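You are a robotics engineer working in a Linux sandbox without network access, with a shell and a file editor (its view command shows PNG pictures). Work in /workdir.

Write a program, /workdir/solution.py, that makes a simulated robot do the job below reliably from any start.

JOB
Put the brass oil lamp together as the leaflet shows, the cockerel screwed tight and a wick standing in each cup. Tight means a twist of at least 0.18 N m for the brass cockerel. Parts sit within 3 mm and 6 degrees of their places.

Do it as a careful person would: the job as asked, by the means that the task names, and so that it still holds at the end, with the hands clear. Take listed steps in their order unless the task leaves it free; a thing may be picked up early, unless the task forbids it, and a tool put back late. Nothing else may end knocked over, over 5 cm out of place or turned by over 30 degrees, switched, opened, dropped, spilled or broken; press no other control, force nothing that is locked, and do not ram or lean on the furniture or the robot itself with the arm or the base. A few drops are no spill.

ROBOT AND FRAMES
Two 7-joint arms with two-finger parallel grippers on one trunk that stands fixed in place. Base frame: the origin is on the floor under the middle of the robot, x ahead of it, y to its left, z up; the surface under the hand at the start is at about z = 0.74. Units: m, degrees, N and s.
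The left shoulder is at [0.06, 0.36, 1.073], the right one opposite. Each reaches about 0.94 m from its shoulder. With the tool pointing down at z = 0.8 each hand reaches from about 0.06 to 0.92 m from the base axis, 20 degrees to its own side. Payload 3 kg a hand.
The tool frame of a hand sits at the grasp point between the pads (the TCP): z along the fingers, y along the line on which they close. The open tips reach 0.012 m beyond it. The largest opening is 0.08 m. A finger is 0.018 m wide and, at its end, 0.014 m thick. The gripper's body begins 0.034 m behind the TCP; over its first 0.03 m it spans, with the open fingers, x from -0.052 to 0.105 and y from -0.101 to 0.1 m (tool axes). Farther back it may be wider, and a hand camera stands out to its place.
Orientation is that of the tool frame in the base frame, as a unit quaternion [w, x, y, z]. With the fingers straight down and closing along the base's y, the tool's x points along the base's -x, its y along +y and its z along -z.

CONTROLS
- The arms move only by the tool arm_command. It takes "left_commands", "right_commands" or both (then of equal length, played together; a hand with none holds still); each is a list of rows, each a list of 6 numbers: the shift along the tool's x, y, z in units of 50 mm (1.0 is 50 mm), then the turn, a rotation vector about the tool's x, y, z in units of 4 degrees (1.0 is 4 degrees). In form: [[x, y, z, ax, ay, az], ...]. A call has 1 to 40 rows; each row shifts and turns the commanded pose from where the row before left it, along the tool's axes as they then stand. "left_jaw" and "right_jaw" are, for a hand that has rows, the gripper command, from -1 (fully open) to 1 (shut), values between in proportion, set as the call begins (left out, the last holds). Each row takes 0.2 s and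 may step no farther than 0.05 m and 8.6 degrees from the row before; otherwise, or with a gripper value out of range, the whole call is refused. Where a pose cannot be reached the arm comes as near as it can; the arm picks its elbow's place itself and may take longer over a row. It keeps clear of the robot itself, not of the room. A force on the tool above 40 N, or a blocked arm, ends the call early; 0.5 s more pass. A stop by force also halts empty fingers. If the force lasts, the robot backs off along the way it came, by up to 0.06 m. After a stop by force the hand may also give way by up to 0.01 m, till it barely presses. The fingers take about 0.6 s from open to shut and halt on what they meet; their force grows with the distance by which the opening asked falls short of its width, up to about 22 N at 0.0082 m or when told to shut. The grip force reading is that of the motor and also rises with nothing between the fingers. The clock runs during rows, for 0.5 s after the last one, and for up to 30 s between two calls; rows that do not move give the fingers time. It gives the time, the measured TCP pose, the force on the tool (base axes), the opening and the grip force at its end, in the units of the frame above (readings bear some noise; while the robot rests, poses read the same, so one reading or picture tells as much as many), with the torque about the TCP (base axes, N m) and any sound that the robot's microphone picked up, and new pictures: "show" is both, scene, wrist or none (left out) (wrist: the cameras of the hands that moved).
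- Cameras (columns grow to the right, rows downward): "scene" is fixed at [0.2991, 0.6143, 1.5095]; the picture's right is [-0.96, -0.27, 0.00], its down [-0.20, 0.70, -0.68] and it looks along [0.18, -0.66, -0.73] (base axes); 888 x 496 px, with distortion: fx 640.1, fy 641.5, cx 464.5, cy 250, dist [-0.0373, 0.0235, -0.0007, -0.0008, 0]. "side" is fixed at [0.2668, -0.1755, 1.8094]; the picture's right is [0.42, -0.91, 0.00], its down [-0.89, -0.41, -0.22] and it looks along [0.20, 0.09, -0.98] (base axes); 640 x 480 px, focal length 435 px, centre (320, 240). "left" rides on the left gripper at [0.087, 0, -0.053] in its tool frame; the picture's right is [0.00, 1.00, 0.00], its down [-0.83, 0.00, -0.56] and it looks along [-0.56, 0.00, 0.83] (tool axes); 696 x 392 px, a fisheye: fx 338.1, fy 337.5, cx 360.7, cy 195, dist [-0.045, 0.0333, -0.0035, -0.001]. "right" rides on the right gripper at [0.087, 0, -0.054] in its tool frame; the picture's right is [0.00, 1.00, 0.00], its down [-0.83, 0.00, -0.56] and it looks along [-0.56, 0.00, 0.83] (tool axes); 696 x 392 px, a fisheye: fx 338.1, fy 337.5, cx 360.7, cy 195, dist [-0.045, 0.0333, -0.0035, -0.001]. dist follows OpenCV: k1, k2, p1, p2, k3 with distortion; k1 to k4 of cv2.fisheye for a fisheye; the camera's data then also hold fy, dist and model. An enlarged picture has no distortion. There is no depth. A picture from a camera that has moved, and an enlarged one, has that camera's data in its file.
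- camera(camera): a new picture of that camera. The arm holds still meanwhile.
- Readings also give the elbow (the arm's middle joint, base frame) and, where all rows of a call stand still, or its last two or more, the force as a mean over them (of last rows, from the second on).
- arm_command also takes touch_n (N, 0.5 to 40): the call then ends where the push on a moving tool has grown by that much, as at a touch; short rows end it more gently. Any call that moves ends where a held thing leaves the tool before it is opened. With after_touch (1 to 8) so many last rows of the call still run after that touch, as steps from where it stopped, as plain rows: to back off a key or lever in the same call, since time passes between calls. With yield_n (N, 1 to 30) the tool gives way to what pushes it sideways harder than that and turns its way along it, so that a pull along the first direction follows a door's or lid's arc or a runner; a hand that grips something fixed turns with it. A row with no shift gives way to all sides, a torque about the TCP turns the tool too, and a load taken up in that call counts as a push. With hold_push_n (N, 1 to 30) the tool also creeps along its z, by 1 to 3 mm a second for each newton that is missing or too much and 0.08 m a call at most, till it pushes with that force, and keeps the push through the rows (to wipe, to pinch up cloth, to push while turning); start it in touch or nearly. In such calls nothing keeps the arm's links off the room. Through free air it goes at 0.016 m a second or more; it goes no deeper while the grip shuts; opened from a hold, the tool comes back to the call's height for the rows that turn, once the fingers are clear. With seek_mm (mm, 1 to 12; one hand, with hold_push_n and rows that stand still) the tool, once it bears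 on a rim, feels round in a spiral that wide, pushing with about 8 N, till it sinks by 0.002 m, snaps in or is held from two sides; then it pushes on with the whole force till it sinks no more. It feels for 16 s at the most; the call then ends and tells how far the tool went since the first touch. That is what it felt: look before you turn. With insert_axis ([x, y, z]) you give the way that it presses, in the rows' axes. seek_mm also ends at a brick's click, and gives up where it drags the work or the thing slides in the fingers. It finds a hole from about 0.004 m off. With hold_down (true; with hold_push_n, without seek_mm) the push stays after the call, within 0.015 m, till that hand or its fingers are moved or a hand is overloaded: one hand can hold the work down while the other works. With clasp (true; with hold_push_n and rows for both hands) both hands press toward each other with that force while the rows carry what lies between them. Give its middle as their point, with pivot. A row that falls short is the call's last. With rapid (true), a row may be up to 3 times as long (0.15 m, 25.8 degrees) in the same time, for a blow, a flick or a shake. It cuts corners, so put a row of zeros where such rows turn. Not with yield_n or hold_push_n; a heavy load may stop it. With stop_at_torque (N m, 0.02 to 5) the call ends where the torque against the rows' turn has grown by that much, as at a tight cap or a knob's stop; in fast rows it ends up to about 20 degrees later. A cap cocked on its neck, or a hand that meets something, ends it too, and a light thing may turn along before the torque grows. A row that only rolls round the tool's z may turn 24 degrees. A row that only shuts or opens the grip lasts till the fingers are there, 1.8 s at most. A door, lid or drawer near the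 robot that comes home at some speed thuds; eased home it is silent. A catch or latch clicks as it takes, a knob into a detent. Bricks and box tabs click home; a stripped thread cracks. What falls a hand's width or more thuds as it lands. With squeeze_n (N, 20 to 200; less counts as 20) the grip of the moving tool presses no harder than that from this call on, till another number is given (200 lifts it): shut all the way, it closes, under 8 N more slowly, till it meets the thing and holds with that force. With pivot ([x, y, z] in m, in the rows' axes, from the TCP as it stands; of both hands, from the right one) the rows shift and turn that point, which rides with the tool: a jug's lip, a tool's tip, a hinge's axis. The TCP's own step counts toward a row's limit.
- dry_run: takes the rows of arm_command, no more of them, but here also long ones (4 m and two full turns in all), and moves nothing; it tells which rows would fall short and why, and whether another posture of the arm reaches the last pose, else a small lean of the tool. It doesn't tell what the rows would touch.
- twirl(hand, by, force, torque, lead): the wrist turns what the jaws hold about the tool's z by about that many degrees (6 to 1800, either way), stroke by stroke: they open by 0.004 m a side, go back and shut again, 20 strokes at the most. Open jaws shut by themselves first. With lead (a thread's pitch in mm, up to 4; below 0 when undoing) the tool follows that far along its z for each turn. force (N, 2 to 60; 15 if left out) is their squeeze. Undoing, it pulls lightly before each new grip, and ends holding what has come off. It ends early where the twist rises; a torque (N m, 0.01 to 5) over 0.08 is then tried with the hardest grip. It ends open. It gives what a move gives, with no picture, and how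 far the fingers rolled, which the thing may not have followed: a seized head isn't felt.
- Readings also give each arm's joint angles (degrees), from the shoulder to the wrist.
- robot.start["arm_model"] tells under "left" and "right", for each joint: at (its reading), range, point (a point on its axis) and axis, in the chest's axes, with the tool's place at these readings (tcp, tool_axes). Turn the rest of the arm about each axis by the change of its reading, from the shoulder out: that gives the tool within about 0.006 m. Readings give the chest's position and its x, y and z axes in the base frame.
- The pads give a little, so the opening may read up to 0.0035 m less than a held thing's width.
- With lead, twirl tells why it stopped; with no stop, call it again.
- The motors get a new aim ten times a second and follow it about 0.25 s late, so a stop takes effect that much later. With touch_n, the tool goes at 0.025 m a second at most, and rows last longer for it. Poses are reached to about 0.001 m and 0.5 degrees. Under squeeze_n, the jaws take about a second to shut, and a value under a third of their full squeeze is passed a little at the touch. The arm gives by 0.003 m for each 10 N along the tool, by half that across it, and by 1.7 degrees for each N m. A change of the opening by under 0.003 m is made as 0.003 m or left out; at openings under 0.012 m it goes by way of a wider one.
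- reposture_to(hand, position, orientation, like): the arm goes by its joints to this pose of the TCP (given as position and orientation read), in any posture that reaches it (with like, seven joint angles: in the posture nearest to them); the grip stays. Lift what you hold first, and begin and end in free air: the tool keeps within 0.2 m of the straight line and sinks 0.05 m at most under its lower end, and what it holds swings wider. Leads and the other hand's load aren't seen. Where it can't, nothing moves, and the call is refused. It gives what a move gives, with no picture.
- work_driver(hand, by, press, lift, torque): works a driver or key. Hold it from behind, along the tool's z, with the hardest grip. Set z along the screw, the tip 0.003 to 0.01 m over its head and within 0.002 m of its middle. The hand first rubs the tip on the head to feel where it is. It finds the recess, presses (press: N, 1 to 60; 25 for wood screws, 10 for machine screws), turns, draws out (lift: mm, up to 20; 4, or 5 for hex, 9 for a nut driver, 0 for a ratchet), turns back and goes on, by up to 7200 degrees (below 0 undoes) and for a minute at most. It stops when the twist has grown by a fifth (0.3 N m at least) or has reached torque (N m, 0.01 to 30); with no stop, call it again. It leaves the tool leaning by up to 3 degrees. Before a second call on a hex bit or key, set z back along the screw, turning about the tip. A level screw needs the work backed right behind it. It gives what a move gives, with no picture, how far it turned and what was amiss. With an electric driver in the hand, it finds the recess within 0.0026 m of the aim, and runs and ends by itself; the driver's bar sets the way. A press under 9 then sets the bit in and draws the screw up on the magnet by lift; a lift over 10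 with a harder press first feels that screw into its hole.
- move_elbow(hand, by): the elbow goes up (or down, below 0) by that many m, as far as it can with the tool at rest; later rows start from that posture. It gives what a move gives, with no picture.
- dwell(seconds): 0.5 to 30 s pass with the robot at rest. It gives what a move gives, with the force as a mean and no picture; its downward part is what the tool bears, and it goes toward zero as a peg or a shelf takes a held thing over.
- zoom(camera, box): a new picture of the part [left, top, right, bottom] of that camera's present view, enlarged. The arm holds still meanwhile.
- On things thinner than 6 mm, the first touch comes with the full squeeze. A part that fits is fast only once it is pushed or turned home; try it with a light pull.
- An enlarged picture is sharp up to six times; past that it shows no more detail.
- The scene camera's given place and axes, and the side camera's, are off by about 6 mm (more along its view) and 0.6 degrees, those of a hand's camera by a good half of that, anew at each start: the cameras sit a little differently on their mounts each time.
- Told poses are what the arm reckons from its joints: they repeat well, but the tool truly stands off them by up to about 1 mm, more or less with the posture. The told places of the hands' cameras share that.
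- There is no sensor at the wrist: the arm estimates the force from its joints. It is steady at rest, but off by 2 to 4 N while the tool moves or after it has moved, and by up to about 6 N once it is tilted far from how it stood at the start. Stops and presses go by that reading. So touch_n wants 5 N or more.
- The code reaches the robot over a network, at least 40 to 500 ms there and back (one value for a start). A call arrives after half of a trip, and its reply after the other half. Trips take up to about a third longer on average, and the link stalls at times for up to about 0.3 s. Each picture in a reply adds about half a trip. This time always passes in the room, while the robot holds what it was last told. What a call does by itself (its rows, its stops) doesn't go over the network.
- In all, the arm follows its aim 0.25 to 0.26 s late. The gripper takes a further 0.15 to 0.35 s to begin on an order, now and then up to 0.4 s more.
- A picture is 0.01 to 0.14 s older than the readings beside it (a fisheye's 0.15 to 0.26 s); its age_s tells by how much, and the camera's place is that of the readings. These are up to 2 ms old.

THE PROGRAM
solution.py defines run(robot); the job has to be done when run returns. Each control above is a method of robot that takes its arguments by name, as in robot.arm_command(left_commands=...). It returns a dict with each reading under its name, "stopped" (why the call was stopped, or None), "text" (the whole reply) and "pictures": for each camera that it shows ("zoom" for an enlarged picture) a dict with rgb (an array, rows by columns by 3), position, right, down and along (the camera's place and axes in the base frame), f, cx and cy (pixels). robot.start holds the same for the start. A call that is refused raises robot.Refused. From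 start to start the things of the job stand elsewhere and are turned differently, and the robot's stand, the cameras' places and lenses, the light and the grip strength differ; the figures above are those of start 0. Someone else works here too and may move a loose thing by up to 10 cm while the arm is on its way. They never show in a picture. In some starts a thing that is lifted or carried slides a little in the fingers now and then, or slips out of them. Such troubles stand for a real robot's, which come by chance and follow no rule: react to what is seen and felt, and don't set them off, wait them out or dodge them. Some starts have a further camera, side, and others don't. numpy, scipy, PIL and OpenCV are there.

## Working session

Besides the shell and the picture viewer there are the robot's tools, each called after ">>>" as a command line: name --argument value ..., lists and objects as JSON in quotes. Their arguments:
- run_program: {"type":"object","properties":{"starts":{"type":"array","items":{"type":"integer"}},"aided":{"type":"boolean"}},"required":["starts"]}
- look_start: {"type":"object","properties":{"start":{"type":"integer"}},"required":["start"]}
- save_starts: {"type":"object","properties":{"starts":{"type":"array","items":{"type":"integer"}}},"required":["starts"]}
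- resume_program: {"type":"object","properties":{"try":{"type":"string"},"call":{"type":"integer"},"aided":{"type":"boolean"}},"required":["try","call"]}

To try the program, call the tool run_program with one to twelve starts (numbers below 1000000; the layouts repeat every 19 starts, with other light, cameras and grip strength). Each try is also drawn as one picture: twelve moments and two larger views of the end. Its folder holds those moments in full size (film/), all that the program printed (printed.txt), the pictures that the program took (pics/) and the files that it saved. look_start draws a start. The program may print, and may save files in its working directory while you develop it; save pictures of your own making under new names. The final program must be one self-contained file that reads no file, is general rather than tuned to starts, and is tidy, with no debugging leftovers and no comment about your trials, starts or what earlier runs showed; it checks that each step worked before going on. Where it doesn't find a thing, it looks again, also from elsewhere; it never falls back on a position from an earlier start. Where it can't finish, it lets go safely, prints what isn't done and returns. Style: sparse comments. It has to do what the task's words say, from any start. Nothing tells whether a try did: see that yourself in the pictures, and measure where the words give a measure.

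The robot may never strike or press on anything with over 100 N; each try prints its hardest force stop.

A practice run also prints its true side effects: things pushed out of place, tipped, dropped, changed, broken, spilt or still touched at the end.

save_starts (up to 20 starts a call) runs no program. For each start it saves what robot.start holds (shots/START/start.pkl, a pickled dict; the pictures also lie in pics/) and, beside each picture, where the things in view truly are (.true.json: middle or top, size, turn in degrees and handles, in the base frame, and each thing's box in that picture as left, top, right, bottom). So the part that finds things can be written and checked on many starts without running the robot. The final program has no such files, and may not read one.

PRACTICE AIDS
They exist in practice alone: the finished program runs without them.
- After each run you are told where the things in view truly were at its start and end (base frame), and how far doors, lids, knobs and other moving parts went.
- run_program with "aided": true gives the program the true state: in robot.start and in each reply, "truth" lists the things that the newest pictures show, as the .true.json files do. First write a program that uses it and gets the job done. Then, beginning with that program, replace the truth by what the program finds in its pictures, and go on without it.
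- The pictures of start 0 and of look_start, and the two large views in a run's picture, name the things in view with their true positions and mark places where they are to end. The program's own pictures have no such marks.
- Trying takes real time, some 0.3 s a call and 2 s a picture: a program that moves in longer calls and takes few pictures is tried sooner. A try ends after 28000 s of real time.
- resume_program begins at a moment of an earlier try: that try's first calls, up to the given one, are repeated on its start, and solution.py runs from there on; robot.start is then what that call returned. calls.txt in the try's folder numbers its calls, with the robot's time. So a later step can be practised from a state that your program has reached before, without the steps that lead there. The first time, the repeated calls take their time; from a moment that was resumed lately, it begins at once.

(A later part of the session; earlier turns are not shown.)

```bash
cd /workdir; cat src/d_survey.py src/e_hand.py src/f_arms.py
```

```text
# ---------------------------------------------------------------- survey

@dataclass(eq=False)
class Part:
    kind: str
    pose: np.ndarray
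    strength: float = 0.0

    @property
    def shape(self):
        return placed(SHAPES[self.kind], self.pose)


COUNT = {"foot": 1, "bulbous stem": 1, "crown": 1, "ribbed stem": 1, "cockerel": 1, "cup": 5, "wick": 5}
RADIUS = {"foot": 0.066, "bulbous stem": 0.022, "crown": 0.082, "ribbed stem": 0.0135, "cockerel": 0.024,
          "cup": 0.022, "wick": 0.009}
HEIGHT = {"foot": 0.182, "bulbous stem": 0.056, "crown": 0.022, "ribbed stem": 0.042, "cockerel": 0.068,
          "cup": 0.022, "wick": 0.034}
HEADINGS = {"crown": range(0, 72, 6), "cockerel": range(0, 360, 20)}


def disc(radius):
    return cv2.getStructuringElement(cv2.MORPH_ELLIPSE, (2 * radius + 1,) * 2)


def corners_of(shape):
    return np.vstack([carry(pose, facet) for piece, pose in shape for facet in piece.facets])


def silhouette(view, shape, border=6):
    """The shape's mask in the picture and the pixel at which that mask begins."""
    sizes = np.cumsum([len(facet) for piece, _ in shape for facet in piece.facets])
    pixels = np.clip(view.pixels(corners_of(shape)), -300, 1000)
    origin = np.floor(pixels.min(0)).astype(int) - border
    mask = np.zeros((pixels.max(0) - origin + border + 1).astype(int)[::-1], np.uint8)
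    for facet in np.split(np.round((pixels - origin) * 8).astype(np.int32), sizes[:-1]):
        cv2.fillConvexPoly(mask, cv2.convexHull(facet), 1, shift=3)
    return mask, origin


def window(image, origin, size):
    shift = np.float32([[1, 0, -origin[0]], [0, 1, -origin[1]]])
    return cv2.warpAffine(image, shift, (int(size[0]), int(size[1])), flags=cv2.INTER_NEAREST)


def painted(view, shape):
    mask, origin = silhouette(view, shape)
    return window(mask, -origin, view.rgb.shape[1::-1])


class Overview:
    """A wide picture sorted into table wood, brass and white; `blind` is where known things stand in the way."""

    def __init__(self, view):
        self.view = view
        logs = np.log(cv2.GaussianBlur(view.rgb.astype(np.float32), (0, 0), 0.7) + 6)
        tones = np.dstack([logs[..., 1] - logs[..., 2], logs[..., 0] - logs[..., 1], logs[..., 1]])
        brown = (tones[..., 0] > 0.05) & (tones[..., 0] < 0.45) & (tones[..., 1] > 0.2) & (tones[..., 1] < 0.6)
        yellow, red, bright = np.moveaxis(tones - np.median(tones[brown] if brown.any() else tones[0], 0), 2, 0)
        brass = ((yellow > 0.4) & (red > -0.45)) | ((yellow > -0.02) & (view.rgb[..., 0] > 240) & (red < 0))
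        brass = cv2.morphologyEx(np.uint8(brass), cv2.MORPH_CLOSE, disc(1))
        self.brass = np.uint8(ndimage.binary_fill_holes(brass))
        self.white = np.uint8((bright > 0.42) & (red < -0.13) & (yellow < 0.05)) & ~self.brass
        yellow, red = (cv2.GaussianBlur(tone, (0, 0), 1.2) for tone in (yellow, red))
        self.wood = np.uint8((np.abs(yellow) < 0.3) & (red > -0.16) & (red < 0.3) & (bright < 0.6))
        self.blind = np.uint8(view.rgb.max(2) < 8)

    def ignore(self, shape):
        self.blind |= cv2.dilate(painted(self.view, shape), disc(4))
        for mask in (self.brass, self.white, self.wood):
            mask &= ~self.blind

    def bare_table(self):
        _, labels, boxes, _ = cv2.connectedComponentsWithStats(cv2.erode(self.wood, disc(3)), connectivity=4)
        return cv2.dilate(np.uint8((boxes[labels, 4] > 4000) & (labels > 0)), disc(2))

    def sees(self, point):
        pixel = self.view.pixels(point)
        return bool(self.view.shows(pixel, 15)) and not self.blind[int(pixel[1]), int(pixel[0])]

    def sightings(self, kind, shape, stances):
        """Where the shape's outline, in one of the stances, matches a patch of its colour."""
        mask = self.white if kind == "wick" else self.brass
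        _, _, boxes, middles = cv2.connectedComponentsWithStats(mask)
        found = []
        for box, middle in zip(boxes[1:], middles[1:]):
            spot = self.view.on_level(middle, TABLE + 0.015)[0]
            if box[4] < 25 or not 0.2 < spot[0] < 1.05 or abs(spot[1]) > 0.6:
                continue
            for stance in stances:
                pose = shifted(stance, (*spot[:2], TABLE))
                inside, origin = silhouette(self.view, placed(shape, pose))
                if not 0.3 < box[4] / inside.sum() < 8:
                    break
                around = cv2.dilate(inside, disc(4)) - cv2.dilate(inside, disc(1))
                corner, size = box[:2] - 14, np.maximum(box[2:4] + 28, np.array(inside.shape[::-1]) + 14)
                filled, spilt, wood = (
                    cv2.matchTemplate(np.float32(window(image, corner, size)), np.float32(stencil / stencil.sum()),
                                      cv2.TM_CCORR) for image, stencil in ((mask, inside), (mask, around),
                                                                           (self.wood, around)))
                score = filled - spilt - np.maximum(0.5 - wood, 0) * 1.5
                for peak in np.argwhere((score == cv2.dilate(score, disc(5))) & (score > 0.4))[:8]:
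                    at = self.view.on_level(self.view.pixels(spot) + corner + peak[::-1] - origin, spot[2])[0]
                    found.append(Part(kind, shifted(pose, at - spot), float(score[tuple(peak)])))
        return strongest(found, lambda a, b: apart(a.pose, b.pose) < 0.015)


def strongest(parts, clash):
    kept = []
    for part in sorted(parts, key=lambda p: -p.strength):
        if not any(clash(part, other) for other in kept):
            kept.append(part)
    return kept


def agreed(overviews, kind, shape, stances):
    """Sightings merged over the pictures, and weighed by how many of those that could show them do."""
    seen = [overview.sightings(kind, shape, stances) for overview in overviews]
    found = []
    for part in itertools.chain(*seen):
        alike = [next((p for p in sightings if apart(p.pose, part.pose) < 0.016), None) for sightings in seen]
        missed = sum(p is None and o.sees(part.pose[:3, 3] + 0.015 * UP) for p, o in zip(alike, overviews))
        alike = [p for p in alike if p]
        scores = np.array([p.strength for p in alike])
        pose = alike[np.argmax(scores)].pose.copy()
        pose[:3, 3] = np.average([p.pose[:3, 3] for p in alike], 0, (scores - 0.35) ** 3)
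        found.append(Part(kind, pose, np.sort([0.4, 0.4, *scores])[-3:].mean() - 0.015 * missed))
    return found


def overlap(a, b):
    return apart(a.pose, b.pose) < 0.8 * (RADIUS[a.kind] + RADIUS[b.kind])


def upright(kind):
    return [frame(z=heading) for heading in HEADINGS.get(kind, [0])]


class Surroundings:
    """The table top, and what else stands there: whatever no picture shows to be empty space over bare table."""
    CELL, CORNER, SIZE = 0.005, np.array([0.1, -0.75, TABLE]), (210, 300)
    LEVELS = np.r_[0:0.15:0.01, 0.15:0.28:0.02]

    def __init__(self, overviews, parts):
        ground = np.insert(np.moveaxis(np.indices(self.SIZE), 0, 2), 2, 0, axis=2) * self.CELL + self.CORNER
        cells = ground + self.LEVELS[:, None, None, None] * UP
        bare, other = [], []
        for overview in overviews:
            pixels, table = overview.view.pixels(cells), overview.bare_table()
            bare.append(sample(table, pixels) > 0)
            other.append(sample(1 - (table | cv2.dilate(overview.brass, disc(3)) | overview.blind), pixels) > 0)
        empty = np.any(bare, 0)
        own = np.any([norm(ground - p.pose[:3, 3], axis=2) < RADIUS[p.kind] + 0.012 for p in parts], 0)
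        self.table = own | (np.sum(bare, 0)[0] >= np.maximum(np.sum(other, 0)[0], 1))
        front = np.percentile(self.table.argmax(0)[self.table.any(0)], 60)
        beyond = (np.arange(self.SIZE[0]) > front + 4)[:, None]
        solid = ~own & np.any(other, 0)[0] & np.logical_and.accumulate(~empty)
        hiding = 0
        for overview, seen in zip(overviews, other):
            eye = overview.view.pose[:3, 3]
            behind = eye + (cells - eye) * ((TABLE - eye[2]) / np.minimum(cells[..., 2:] - eye[2], -0.01))
            hiding = hiding + (seen & (sample(np.uint8(self.table), self.cell_of(behind)[..., 1::-1]) > 0))
        raised = (hiding >= 2) & (np.sum(other, 0) >= 3) & ~empty & (self.LEVELS < 0.15)[:, None, None]
        solid, raised = (ndimage.binary_opening(v & beyond, np.ones((1, 3, 3))) for v in (solid, raised))
        solid |= ndimage.binary_dilation(raised, disc(2)[None]) & ~own
        self.heights = ndimage.grey_closing((solid * (self.LEVELS + 0.005)[:, None, None]).max(0), 5)
        # The tall things are leaflets, whose sheets lean back from their front edges.
        tall = self.heights > 0.19
        depth = ndimage.maximum_filter1d(np.cumsum(tall, 0), 15, axis=1) * self.CELL
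        self.heights = np.where(tall, np.minimum(self.heights, 0.015 + depth / np.tan(np.radians(19))), self.heights)
        filled = self.heights[::2, ::2, None] > np.arange(0, 0.28, 2 * self.CELL)
        skin = filled & ~ndimage.binary_erosion(filled, np.ones((3, 3, 3)), border_value=1)
        self.points = np.argwhere(skin) * 2 * self.CELL + self.CORNER + self.CELL * UP

    def cell_of(self, points):
        return (points - self.CORNER) / self.CELL

    def on_table(self, point, radius):
        row, col = np.round(self.cell_of(point)[:2]).astype(int)
        half = int(radius / self.CELL) + 1
        patch = window(np.uint8(self.table), (col - half, row - half), (2 * half + 1,) * 2)
        return patch[disc(half) > 0].mean() > 0.97


# ---------------------------------------------------------------- the hand and arm

FLIP = frame(y=180)
SIDE = {"left": 1, "right": -1}
SHOULDER = {hand: np.array([0.06, 0.36 * side, 1.073]) for hand, side in SIDE.items()}
UPPER_ARM, FOREARM, WRIST_OFFSET, HAND_LENGTH = 0.327, 0.393, 0.088, 0.207
STRETCH = (0.20, 0.712)
ROLL_MIDDLE, ROLL_HALF = -45, 164

# Ranges of x, y and z in the tool's axes (mm); a finger's y counts from its pad.
FINGER_BLOCKS = [((-9, 9), (0, 14.5), (-6, 12)), ((-10, 10), (4, 20), (-15, -6)), ((-11, 11), (10, 27), (-34, -15))]
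HAND_BLOCKS = [
    ((-21, 21), (-102, 102), (-46, -33)), ((-31, 31), (-102, 102), (-115, -46)), ((-53, -30), (-17, 17), (-82, -43)),
    ((26, 92), (-14, 14), (-99, -68)), ((83, 99), (-14, 14), (-85, -48)), ((73, 106), (-14, 14), (-80, -55)),
    ((95, 113), (-14, 14), (-76, -62)), ((-72, 46), (-70, 70), (-160, -115)), ((-48, 48), (-48, 48), (-260, -160))]


def tool_at(point, yaw, tilt=0.0):
    """Fingers down; the camera is on the side away from `yaw`, and a positive tilt raises it."""
    return frame(point, z=yaw, y=tilt) @ FLIP


def yaw_of(tool):
    return bearing(tool[:, 1]) - 90


def drawn_back(tool, distance):
    return shifted(tool, -distance * tool[:3, 2])


def fingers(gap):
    """The fingers as a shape that hides things from the hand's camera."""
    one = [(Slab([(x[0], z[0]), (x[1], z[0]), (x[1], z[1]), (x[0], z[1])], y[1] - y[0]),
            frame((0, gap / 2 + sum(y) / 2000, 0))) for x, y, z in FINGER_BLOCKS]
    return one + placed(one, frame(z=180))


def off_hand(points, tool, gap, plenty):
    """How far the hand is from the nearest of the points, as a share of `plenty`."""
    blocks = np.array(HAND_BLOCKS + FINGER_BLOCKS) / 1000
    blocks[len(HAND_BLOCKS):, 1] += gap / 2
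    x, y, z = carry(inv(tool), points).T
    local = np.array([x, np.abs(y), z])[:, (z < 0.012 + plenty) & (np.abs(y) < 0.102 + plenty) & (np.abs(x) < 0.14)]
    over = np.maximum(np.maximum(blocks[..., :1] - local, local - blocks[..., 1:]), 0)
    return np.sqrt((over ** 2).sum(1).min(initial=plenty ** 2)) / plenty


def off_line(points, start, end):
    points, way = np.atleast_2d(points) - start, end - start
    return norm(points - np.clip(points @ way / (way @ way + 1e-12), 0, 1)[:, None] * way, axis=1)


class Posture:
    """About how the arm stands with its tool at a pose and its elbow up."""

    def __init__(self, hand, tool):
        self.axis = tool[:3, 2]
        self.flange = tool[:3, 3] - HAND_LENGTH * self.axis
        self.elbow = SHOULDER[hand] + 0.1 * UP
        for _ in range(2):
            inward = self.elbow - self.flange
            self.inward = unit(inward - (inward @ self.axis) * self.axis)
            self.wrist = self.flange + WRIST_OFFSET * self.inward
            self.stretch = norm(self.wrist - SHOULDER[hand])
            line = (self.wrist - SHOULDER[hand]) / self.stretch
            along = min((self.stretch ** 2 + UPPER_ARM ** 2 - FOREARM ** 2) / (2 * self.stretch), UPPER_ARM)
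            rise = 0.7 * np.sqrt(max(UPPER_ARM ** 2 - along ** 2, 0))
            self.elbow = SHOULDER[hand] + along * line + rise * unit(UP - line[2] * line)
        roll = SIDE[hand] * bearing(self.inward @ tool[:3, :2])
        roll = ROLL_MIDDLE + wrap(roll - ROLL_MIDDLE)
        self.roll_spare = ROLL_HALF - abs(roll - ROLL_MIDDLE)
        self.outward = bearing(line)
        about = self.outward + SIDE[hand] * roll
        self.yaw = about + wrap(yaw_of(tool) - about)

    def clearance(self, points):
        across = 0.06 * np.cross(self.axis, self.inward)
        links = (self.flange, self.wrist), (self.wrist - across, self.wrist + across), (self.wrist, self.elbow)
        return min(off_line(points, *link).min(initial=1.0) for link in links) - 0.07


# ---------------------------------------------------------------- moving and looking

TRAVEL, LOOKOUT = 1.07, 1.045
PARKED = {hand: tool_at((0.36, 0.48 * side, 1.10), 0) for hand, side in SIDE.items()}
STILL = [0.0] * 6


class Setback(Exception):
    """A step did not go as planned."""


def overhead(hand, tool):
    """The tool at travelling height, drawn toward the shoulder as far as the arm needs."""
    high = shifted(tool, max(TRAVEL - tool[2, 3], 0) * UP)
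    posture = Posture(hand, high)
    return shifted(high, 1.05 * min(STRETCH[1] - 0.03 - posture.stretch, 0) * toward(posture.outward))


def leg(hand, start, end):
    """Poses a row apart from start to end, turning the way round that the wrist allows."""
    turn = Posture(hand, end).yaw - Posture(hand, start).yaw
    rest = Rotation.from_matrix((inv(start) @ frame(z=-turn) @ end)[:3, :3]).as_rotvec()
    way = end[:3, 3] - start[:3, 3]
    count = int(max(norm(way) / 0.045, np.hypot(turn, np.degrees(norm(rest))) / 7.8)) + 1
    poses = []
    for share in np.arange(1, count + 1) / count:
        poses.append(frame(z=turn * share) @ start @ twist([0, 0, 0, *(rest * share)]))
        poses[-1][:3, 3] = start[:3, 3] + way * share
    return poses


def route(hand, start, end):
    across = leg(hand, overhead(hand, start), overhead(hand, end))
    return [overhead(hand, pose) for pose in (start, *across[4:-2:5], end)] + [end]


def rows_through(poses):
    steps = [inv(a) @ b for a, b in zip(poses, poses[1:])]
    return [np.r_[step[:3, 3] / 0.05, Rotation.from_matrix(step[:3, :3]).as_rotvec(degrees=True) / 4].tolist()
            for step in steps]


def mismatch(a, b):
    step = inv(a) @ b
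    return norm(step[:3, 3]), np.degrees(Rotation.from_matrix(step[:3, :3]).magnitude())


class Arms:
    def __init__(self, robot):
        self.robot, self.now = robot, robot.start
        self.mount = {hand: np.zeros(6) for hand in HANDS}
        self.camera = {}
        self.loads = {}  # by hand: the part that it carries, in the tool's frame

    def tool(self, hand):
        pose = frame(self.now[f"{hand}_position"])
        pose[:3, :3] = Rotation.from_quat(np.roll(self.now[f"{hand}_orientation"], -1)).as_matrix()
        return pose

    def gap(self, hand):
        return self.now[f"{hand}_finger_gap"]

    def in_the_way(self, hand):
        """What of its own the hand's camera sees."""
        load = self.loads.get(hand)
        return placed(fingers(self.gap(hand)) + (load.shape if load else []), self.tool(hand))

    def play(self, rows, gap=None, **options):
        """Plays each hand's rows and lets the arms settle; False if something stopped them."""
        count = max(map(len, rows.values())) + 1
        if gap is not None:
            options.update({f"{hand}_jaw": float(np.clip(1 - gap / 0.04, -1, 1)) for hand in rows})
        for first in range(0, count, 40):
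            self.now = self.robot.arm_command(**options, **{
                f"{hand}_commands": (own + [STILL] * count)[:count][first:first + 40] for hand, own in rows.items()})
            if self.now["stopped"]:
                return False
        return True

    def rows(self, hand, stops):
        poses = [self.tool(hand)]
        for stop in stops:
            poses += leg(hand, poses[-1], stop)
        return rows_through(poses)

    def reach(self, hand, *stops, within=0.002):
        """Goes slowly through the stops; False if a touch ends that short of the last."""
        return (self.play({hand: self.rows(hand, stops)}, touch_n=7)
                or mismatch(self.tool(hand), stops[-1])[0] < within)

    def go(self, hand, *stops, **options):
        if not self.play({hand: self.rows(hand, stops)}, **options):
            raise Setback(self.now["stopped"])
        distance, angle = mismatch(self.tool(hand), stops[-1])
        if distance > 0.012 or angle > 4:
            raise Setback(f"the {hand} arm fell short")

    def go_both(self, ends):
        if not self.play({hand: self.rows(hand, route(hand, self.tool(hand), end)) for hand, end in ends.items()}):
            raise Setback(self.now["stopped"])

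    def jaws(self, hand, gap):
        self.play({hand: []}, gap)

    def park(self, hand):
        if apart(self.tool(hand), PARKED[hand]) > 0.02:
            self.go(hand, *route(hand, self.tool(hand), PARKED[hand]))

    def make_way(self, hand):
        self.park(HANDS[hand == "left"])

    def travel(self, hand, end, gap=None):
        self.make_way(hand)
        self.go(hand, *route(hand, self.tool(hand), end), gap=gap)

    def reaches(self, hand, stops):
        self.make_way(hand)
        poses = [self.tool(hand), *route(hand, self.tool(hand), stops[0]), *stops[1:]]
        return "fall short" not in self.robot.dry_run(**{f"{hand}_commands": rows_through(poses)})["text"]

    def look(self, hand):
        self.now = self.now | self.robot.camera(camera=hand)
        view = View(self.now["pictures"][hand], self.mount[hand])
        self.camera[hand] = view, inv(self.tool(hand)) @ view.told
        return view

    def eye(self, hand, tool):
        return tool @ self.camera[hand][1] @ twist(self.mount[hand])

    def zoom(self, hand, shape, margin):
        view, points = self.camera[hand][0], corners_of(shape)
        points = np.vstack([points + margin * toward(side) for side in range(0, 360, 90)])
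        pixels = view.lens(carry(inv(self.eye(hand, self.tool(hand))), points))
        size = np.array(view.rgb.shape[1::-1])
        low, high = np.clip([pixels.min(0) - 6, pixels.max(0) + 6], 0, size)
        half = np.clip((high - low).max() / 2, 58, size[1] / 2 - 1)
        middle = np.clip((low + high) / 2, half, size - half)
        box = [int(v) for v in (*(middle - half), *(middle + half))]
        self.now = self.now | self.robot.zoom(camera=hand, box=box)
        return View(self.now["pictures"]["zoom"], self.mount[hand])

    def viewpoints(self, hand, point, tilts):
        """Poses high over the table from which the hand's camera faces the point, in the order of their roll."""
        poses = {}
        for yaw, tilt in itertools.product(range(0, 360, 15), tilts):
            tool = tool_at(LOOKOUT * UP, yaw, tilt)
            way, eye = self.eye(hand, tool)[:3, 2:].T
            tool = shifted(tool, point - eye - way * (point - eye)[2] / way[2])
            posture = Posture(hand, tool)
            if posture.roll_spare > 20 and STRETCH[0] + 0.06 < posture.stretch < STRETCH[1] - 0.025:
                poses.setdefault(yaw, tool)
        return sorted(poses.values(), key=lambda tool: Posture(hand, tool).yaw)
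```

```bash
cd /workdir; cat src/g_plan.py src/h_bench.py
```

```text
# ---------------------------------------------------------------- planning

STACK = {"foot": 0.0, "bulbous stem": 0.050, "crown": 0.106, "ribbed stem": 0.128, "cockerel": 0.170}
PLACES = [(kind, frame(height * UP)) for kind, height in STACK.items()] + [
    (kind, shifted(ring, height * UP)) for kind, height in (("cup", 0.105), ("wick", 0.116)) for ring in RINGS]
FOOT, BULB, CROWN, RIB, COCKEREL = range(5)
ROD_TIP = TABLE + HEIGHT["foot"]
ROD_GRIP_FLOOR = ROD_TIP - 0.031

GRIP_HEIGHT = {"foot": 0.157, "bulbous stem": 0.058, "crown": 0.023, "ribbed stem": 0.039, "cockerel": 0.050,
               "cup": 0.022, "wick": 0.033}
GRIP_WIDTH = {"foot": 0.008, "bulbous stem": 0.0265, "crown": 0.0265, "ribbed stem": 0.0265, "cockerel": 0.008,
              "cup": 0.0428, "wick": 0.005}
OPENING = {kind: max(width + 0.015, 0.022) for kind, width in GRIP_WIDTH.items()} | {"foot": 0.03, "cockerel": 0.03}
SYMMETRY = {"crown": 72, "cockerel": 180}

# A grip is the tool's tilt and its yaw against the part. Cups and wicks go in with the hand leaning off the cockerel.
FITTING_GRIPS = {"foot": [(0, 0), (15, 0), (-15, 0)], "bulbous stem": [(0, 0)], "ribbed stem": [(0, 0)],
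                 "crown": [(0, 0), (0, 24), (0, 48)], "cockerel": [(0, 0)],
                 "cup": [(-18, 0), (-24, 0), (-29, 0)], "wick": [(-24, 0), (-18, 0), (-30, 0)]}
ANY_GRIPS = {kind: [(tilt, yaw) for tilt in (0, -18, 18, -28, 32, 44, *[54] * (kind == "wick"))
                    for yaw in sorted({yaw for _, yaw in grips})] for kind, grips in FITTING_GRIPS.items()}
LEAST_EASE, FAIR_EASE = 0.1, 0.45


def bearer(place):
    return place - len(RINGS) if PLACES[place][0] == "wick" else CROWN


class Lamp:
    def __init__(self, pose):
        self.pose, self.fitted, self.beak = pose, {FOOT}, 0.0

    def part(self, place):
        kind, own = PLACES[place]
        return Part(kind, self.pose @ own @ frame(z=self.beak * (place == COCKEREL)))

    def shape(self, but=None):
        return [piece for place in self.fitted - {but} for piece in self.part(place).shape]

    def finished(self, but=()):
        """All that will stand there, with the cockerel facing every way."""
        parts = [self.part(place) for place in range(len(PLACES)) if place not in but]
        parts += [Part("cockerel", self.part(COCKEREL).pose @ frame(z=yaw)) for yaw in range(24, 360, 24)]
        return [piece for part in parts for piece in part.shape]

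    def open_places(self):
        """The places of the leaflet's next step."""
        waiting = [place for place in range(len(PLACES)) if place not in self.fitted]
        return [place for place in waiting if PLACES[place][0] == PLACES[waiting[0]][0]]


class Station:
    """Where a part is taken up or let go, the yaws that the tool may have against it there, and what stands near."""

    def __init__(self, part, room, things, yaws=None, sweep=0, place=None):
        self.part, self.sweep, self.place = part, sweep, place
        self.yaws = yaws or range(0, 360, SYMMETRY.get(part.kind, 15))
        grip = part.pose[:3, 3] + GRIP_HEIGHT[part.kind] * UP
        self.skin, self.fixed = (points[(norm(points - grip, axis=1) < 0.3) & (points[:, 2] > grip[2] - 0.035)]
                                 for points in (thinned(skin_of(things), 0.003), room.points))
        tall = np.vstack([skin_of(things), room.points])
        self.tall = thinned(tall[(norm(tall - grip, axis=1) < 0.5) & (tall[:, 2] > grip[2] + 0.03)], 0.02)
        self.stances = {}

    def tool(self, grip, yaw):
        return self.part.pose @ tool_at(GRIP_HEIGHT[self.part.kind] * UP, yaw + grip[1], grip[0])

    def eases(self, hand, tool):
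        hover, _ = approach(tool)
        for pose in (tool, drawn_back(hover, -0.045), hover, None):
            pose = shifted(hover, (overhead(hand, hover) - hover)[:3, 3] / 2) if pose is None else pose
            posture = Posture(hand, pose)
            yield min(posture.roll_spare / 45, (STRETCH[1] - posture.stretch) / 0.03, (posture.stretch - STRETCH[0]) / 0.06)
            yield off_hand(self.skin, pose, OPENING[self.part.kind], 0.015)
            yield off_hand(self.fixed, pose, OPENING[self.part.kind], 0.025)
            yield posture.clearance(self.tall) / 0.03


def thinned(points, cell):
    return points[np.unique(np.floor(points / cell) @ (1e8, 1e4, 1), return_index=True)[1]]


def station_on(lamp, place, room):
    part = lamp.part(place)
    if part.kind not in STACK:
        things = lamp.finished(but=range(place, len(PLACES), len(RINGS)))
        return Station(part, room, things, range(135, 226, 15), place=place)
    part.pose[2, 3] = max(part.pose[2, 3], ROD_GRIP_FLOOR - GRIP_HEIGHT[part.kind])
    if part.kind == "cockerel":
        return Station(part, room, [], range(0, 360, 15), 180, place)
    return Station(part, room, [], place=place)


def approach(tool):
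    """The poses from which the hand looks at a station, and from which it goes straight down to it."""
    above = shifted(tool, 0.015 * UP)
    return drawn_back(above, 0.085), above


@dataclass
class Way:
    ease: float
    hand: str
    source: Station
    take: np.ndarray
    goal: Station
    leave: np.ndarray


class Planner:
    def __init__(self):
        self.room, self.barred = None, []

    def ease(self, hand, station, tool, floor=0.0):
        """The least reach and clearance on the way to the tool's pose; 1 is plenty, `floor` or less counts as 0."""
        if any(hand == other and (np.array(mismatch(tool, pose)) < (0.012, 5)).all() for other, pose in self.barred):
            return 0.0
        least = 1.0
        for value in station.eases(hand, tool):
            least = min(least, value)
            if least <= floor:
                return 0.0
        return least

    def stance(self, hand, station, grip):
        """The easiest pose of the tool at the station, with its ease."""
        if (hand, grip) not in station.stances:
            best = 0.0, None
            if norm((station.part.pose[:3, 3] - SHOULDER[hand])[:2]) < 0.93:
                for yaw in sorted(station.yaws, key=lambda y: -Posture(hand, station.tool(grip, y)).roll_spare):
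                    floor = max(best[0], LEAST_EASE)
                    ease = 1.0
                    for back in range(0, station.sweep + 1, 45):
                        ease = ease and min(ease, self.ease(hand, station, station.tool(grip, yaw - back), floor))
                    if ease > best[0]:
                        best = ease, station.tool(grip, yaw)
                    if ease >= 1:
                        break
            station.stances[hand, grip] = best
        return station.stances[hand, grip]

    def hands_for(self, station, grips):
        return {hand: max(self.stance(hand, station, grip)[0] for grip in grips[station.part.kind]) for hand in HANDS}

    def way(self, source, goal, grips):
        ways = []
        for hand, (rank, grip) in itertools.product(HANDS, enumerate(grips[source.part.kind])):
            first, take = self.stance(hand, source, grip)
            second, leave = self.stance(hand, goal, grip) if first else (0, None)
            if second:
                ease = (min(first, second) + 0.2 * max(first, second)) * 0.95 ** rank
                ways.append(Way(ease, hand, source, take, goal, leave))
        return max(ways, key=lambda way: way.ease, default=None)

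    def best_way(self, sources, goals):
        """The easiest of the ways that together serve the most goals."""
        ways = [[self.way(source, goal, FITTING_GRIPS) for goal in goals] for source in sources]
        worth = np.array([[1 + way.ease if way else 0 for way in row] for row in ways])
        row, col = max(zip(*linear_sum_assignment(worth, maximize=True)), key=lambda pair: worth[pair])
        return ways[row][col]

    def lamp_at(self, point, wanted):
        """The lamp at the point with its crown turned for the best access; None if none has the wanted ease."""
        best = wanted, None
        for heading in range(0, 72, 12):
            lamp, eases = Lamp(frame(point, z=heading)), []
            for place in sorted(range(COCKEREL, len(PLACES)), key=lambda p: -lamp.part(p).pose[0, 3]):
                eases.append(self.hands_for(station_on(lamp, place, self.room), FITTING_GRIPS).values())
                if max(eases[-1]) < wanted:
                    break
            else:
                worth = min(map(max, eases)) + 0.2 * np.mean([sum(both) for both in eases])
                best = max(best, (worth, lamp), key=lambda pair: pair[0])
        return best[1]

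    def spots(self, radius, step):
        """Points of the table with that much room about them."""
        grid = [np.array([x, y, TABLE]) for x in np.arange(0.3, 0.8, step) for y in np.arange(-0.42, 0.43, step)]
        return [spot for spot in grid if self.room.on_table(spot, radius)]

    def clearance(self, start, end):
        """How far a stretch of line on the table keeps from what else stands there."""
        return off_line(self.room.points[:, :2], start[:2], end[:2]).min(initial=1.0)


# ---------------------------------------------------------------- what stands where

# Left hand's x, y, yaw and tilt; the right hand mirrors it.
SURVEY = [(0.42, 0.45, -45, 10), (0.38, 0.19, 0, 15), (0.60, 0.19, 0, 15), (0.70, 0.45, -80, 10)]
SEEN, CLEARLY_SEEN = 0.38, 0.45
WICK_OFF = 0.002
AS_IT_IS = range(0, 1, 8)


def standing(view, shape, pose, reach, screens=(), headings=None):
    """Fits an upright shape within `reach` of the pose, turned by about one of the headings (a range)."""
    step, turn = max(0.001, reach / 8), headings.step / 2 if headings else 0
    search = [span(reach, step)] * 2 + [span(1, 0.5) if turn else [0]]
    fits = [locate(view, shape, lambda x: shifted(pose, (*x[:2], 0)) @ frame(z=heading + turn * x[2]),
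                   (reach, reach, 1), search, screens, 800 * step) for heading in headings or [0]]
    return max(fits, key=lambda fit: fit[1])


def spread_over(poses, count):
    return [poses[i] for i in np.unique(np.linspace(0, len(poses) - 1, count).round().astype(int))] if poses else []


class Bench:
    def __init__(self, arms):
        self.arms, self.lamp, self.loose = arms, Lamp(frame()), []
        self.planner = Planner()
        self.calibrated, self.doubted, self.surveys = set(), [], 0

    def survey(self):
        """Wide pictures of the table, from somewhat other places each time."""
        arms, shots = self.arms, []
        dx, dy, turn = np.array([0.04, 0.03, 20]) * np.sin(np.array([2.4, 0.9, 4.1]) * self.surveys)
        self.surveys += 1
        for x, y, yaw, tilt in SURVEY:
            arms.go_both({hand: tool_at((x + dx, side * (y + abs(dy)), 1.1), side * (yaw + turn), tilt)
                          for hand, side in SIDE.items()})
            shots += [(arms.look(hand), arms.in_the_way(hand)) for hand in HANDS]
        return shots

    def take_stock(self):
        overviews = []
        for _ in range(2):
            shots = self.survey()
            fresh = [Overview(view) for view, _ in shots]
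            self.find_lamp(fresh)
            for overview, (_, own) in zip(fresh, shots):
                overview.ignore(own)
                overview.ignore(self.lamp.shape())
            overviews += fresh
            if self.find_loose(overviews) or self.recount():
                break
        for overview, part in itertools.product(overviews, self.loose):
            overview.ignore(part.shape)
        self.planner.room = Surroundings(overviews, self.loose + [self.lamp.part(p) for p in self.lamp.fitted])

    def find_lamp(self, overviews):
        bases = agreed(overviews, "foot", SHAPES["foot"][:1], [frame()])
        if not bases:
            raise Setback("the foot is not in sight")
        self.lamp.pose[:3, 3] = max(bases, key=lambda base: base.strength).pose[:3, 3]
        if len(self.calibrated) == len(HANDS):
            self.sight_lamp()
        for hand in HANDS:
            if hand not in self.calibrated:
                self.calibrate(hand)

    def wanted(self):
        """How many of each kind should lie about."""
        used = [PLACES[place][0] for place in self.lamp.fitted] + [load.kind for load in self.arms.loads.values()]
        return {kind: count - used.count(kind) for kind, count in COUNT.items() if count > used.count(kind)}

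    def find_loose(self, overviews):
        wanted = self.wanted()
        found = [part for kind in wanted for part in agreed(overviews, kind, SHAPES[kind], upright(kind))]
        for part, other in itertools.product(found, self.doubted):
            part.strength -= 0.06 * (part.kind == other.kind and apart(part.pose, other.pose) < 0.012)
        found = [part for part in strongest(found, overlap) if part.strength > 0.62]
        self.loose = [part for kind, count in wanted.items() for part in [p for p in found if p.kind == kind][:count]]
        return len(self.loose) == sum(wanted.values())

    def recount(self):
        """Looks whether what is missing is on the lamp after all."""
        for hand in itertools.islice(self.tour(self.lamp.pose[:3, 3] + 0.12 * UP, (20, 10, -10)), 2):
            for place in self.lamp.open_places():
                if not any(apart(part.pose, self.lamp.part(place).pose) < 0.012 for part in self.loose):
                    self.judge(place, self.examine(hand, place))
            if len(self.loose) >= sum(self.wanted().values()):
                return True
        return False

    def calibrate(self, hand):
        """Finds how the hand's camera sits on its mount, from the foot seen from all round."""
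        arms, foot = self.arms, self.lamp.part(FOOT)
        shape, views, rows, offsets = SHAPES["foot"], [], [], []
        for pose in spread_over(arms.viewpoints(hand, foot.pose[:3, 3] + 0.09 * UP, (10, -10, 25, 40)), 4):
            arms.travel(hand, pose)
            views.append(arms.zoom(hand, foot.shape, 0.02))
            seen, _ = locate(views[-1], shape, lambda x: shifted(foot.pose, x), (0.02, 0.02, 0.01),
                             [span(0.018, 0.002)] * 2 + [span(0.006, 0.003)], blur_mm=1.5)
            rows.append(np.c_[np.eye(3)[:, :2], -views[-1].told[:3, :3]])
            offsets.append((seen - foot.pose)[:3, 3])
        if len(views) < 3:
            raise Setback(f"the {hand} hand cannot look at the foot")
        rows = np.vstack(rows)
        first = np.linalg.solve(rows.T @ rows + np.diag([0, 0, 0.01, 0.01, 0.01]), rows.T @ np.concatenate(offsets))
        matches = [Match(view, shape, lambda x, told=view.told: inv(told @ twist(x[2:])) @ shifted(foot.pose, (*x[:2], 0)))
                   for view in views]
        x, score = refine(matches, [*first, 0, 0, 0], [0.02] * 2 + [0.005] * 3 + [0.008] * 3,
                          (3, 2, 1.5, 1, 0.7, 0.5, 0.4, 0.4, 0.4))
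        if score < 0.5:
            raise Setback("the foot is not where it was seen")
        self.lamp.pose[:2, 3] += x[:2]
        arms.mount[hand][:] = x[2:]
        self.calibrated.add(hand)

    def tour(self, point, tilts):
        """Brings one hand after another to places from which it sees the point."""
        for hand in sorted(HANDS, key=lambda h: (h in self.arms.loads, norm(point - SHOULDER[h]))):
            poses = spread_over(self.arms.viewpoints(hand, point, tilts), 5)
            for pose in sorted(poses, key=lambda p: mismatch(p, self.arms.tool(hand))[1])[:3]:
                self.arms.travel(hand, pose)
                yield hand

    def fit_lamp(self, hand, reach, headings):
        lamp = self.lamp
        view = self.arms.zoom(hand, lamp.shape(), reach)
        pose, score = standing(view, placed(lamp.shape(), inv(lamp.pose)), lamp.pose, reach, self.arms.in_the_way(hand),
                               headings if CROWN in lamp.fitted else None)
        if score > SEEN:
            lamp.pose = pose
        return score > SEEN

    def sight_lamp(self):
        for hand in self.tour(self.lamp.pose[:3, 3] + 0.1 * UP, (10, -10, 25)):
            if self.fit_lamp(hand, 0.016, range(-36, 36, 12)):
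                return
        raise Setback("the lamp is not where it was seen")

    def around(self, hand, part):
        """What may hide some of a loose part from the hand's camera."""
        others = [piece for other in self.loose if other is not part for piece in other.shape]
        return others + self.arms.in_the_way(hand) + (self.lamp.shape() if part.kind != "foot" else [])

    def sight_loose(self, hand, part):
        view = self.arms.zoom(hand, part.shape, 0.012)
        pose, score = standing(view, SHAPES[part.kind], part.pose, 0.012, self.around(hand, part), HEADINGS.get(part.kind))
        if score < SEEN:
            self.doubted.append(part)
            raise Setback(f"the {part.kind} is not where it was seen")
        return pose

    def still_there(self, hand, part):
        view = self.arms.zoom(hand, part.shape, 0.005)
        _, score = locate(view, SHAPES[part.kind], lambda x: shifted(part.pose, x), [0.002] * 3, [span(0.002, 0.001)] * 3,
                          self.around(hand, part))
        return score > SEEN

    def seat(self, hand, goal):
        """Where the origin of a part belongs at the station, by a close look at what is to bear it."""
        lamp = self.lamp
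        if goal.place is None:
            return goal.part.pose[:3, 3]
        if goal.part.kind in STACK:
            found = self.fit_lamp(hand, 0.005, AS_IT_IS)
        else:
            found = self.fit_bearer(hand, self.zoom_place(hand, goal.place), goal.place)
        if not found:
            raise Setback(f"the place for the {goal.part.kind} is not as it was seen")
        return np.array([*lamp.part(goal.place).pose[:2, 3], goal.part.pose[2, 3]])

    def zoom_place(self, hand, place):
        part = self.lamp.part(place)
        cup = self.lamp.part(bearer(place)).shape if part.kind == "wick" else []
        return self.arms.zoom(hand, part.shape + cup, 0.007)

    def fit_bearer(self, hand, view, place):
        """Shifts the lamp's pose so that the ring or cup under the place lies as the picture shows it."""
        lamp, under = self.lamp, self.lamp.part(bearer(place))
        screens = lamp.shape(but=bearer(place)) + self.arms.in_the_way(hand)
        pose, score = standing(view, SHAPES[under.kind], under.pose, 0.006, screens)
        if score > CLEARLY_SEEN:
            lamp.pose = shifted(lamp.pose, (pose - under.pose)[:3, 3])
        return score > CLEARLY_SEEN

    def examine(self, hand, place):
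        """The part at its place as the hand's camera shows it, or None."""
        view, kind = self.zoom_place(hand, place), PLACES[place][0]
        if kind == "wick" and not self.fit_bearer(hand, view, place):
            return None
        screens = self.lamp.shape(but=place) + self.arms.in_the_way(hand)
        headings = {CROWN: range(-36, 36, 12), COCKEREL: HEADINGS["cockerel"]}.get(place)
        pose, score = standing(view, SHAPES[kind], self.lamp.part(place).pose, 0.008, screens, headings)
        return Part(kind, pose) if score > CLEARLY_SEEN else None

    def judge(self, place, seen):
        """Books the place as filled or not; a wick that stands off the middle of its cup counts as loose."""
        lamp = self.lamp
        lamp.fitted.discard(place)
        if seen and apart(seen.pose, lamp.part(place).pose) < (WICK_OFF if seen.kind == "wick" else 0.004):
            lamp.fitted.add(place)
            if place == CROWN:
                lamp.pose = shifted(seen.pose, -STACK["crown"] * UP)
            if place == COCKEREL:
                lamp.beak = bearing((inv(lamp.pose) @ seen.pose)[:, 0])
        elif seen and seen.kind == "wick":
            self.loose.append(seen)
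        else:
            return False
        return True

    def confirm(self, hand, place):
        """Checks a place, from elsewhere too if need be."""
        looks = itertools.chain([hand], self.tour(self.lamp.part(place).pose[:3, 3] + 0.02 * UP, (25, 10, -10)))
        if not self.judge(place, next(filter(None, (self.examine(hand, place) for hand in looks)), None)):
            raise Setback(f"the {PLACES[place][0]} is not in its place")
```

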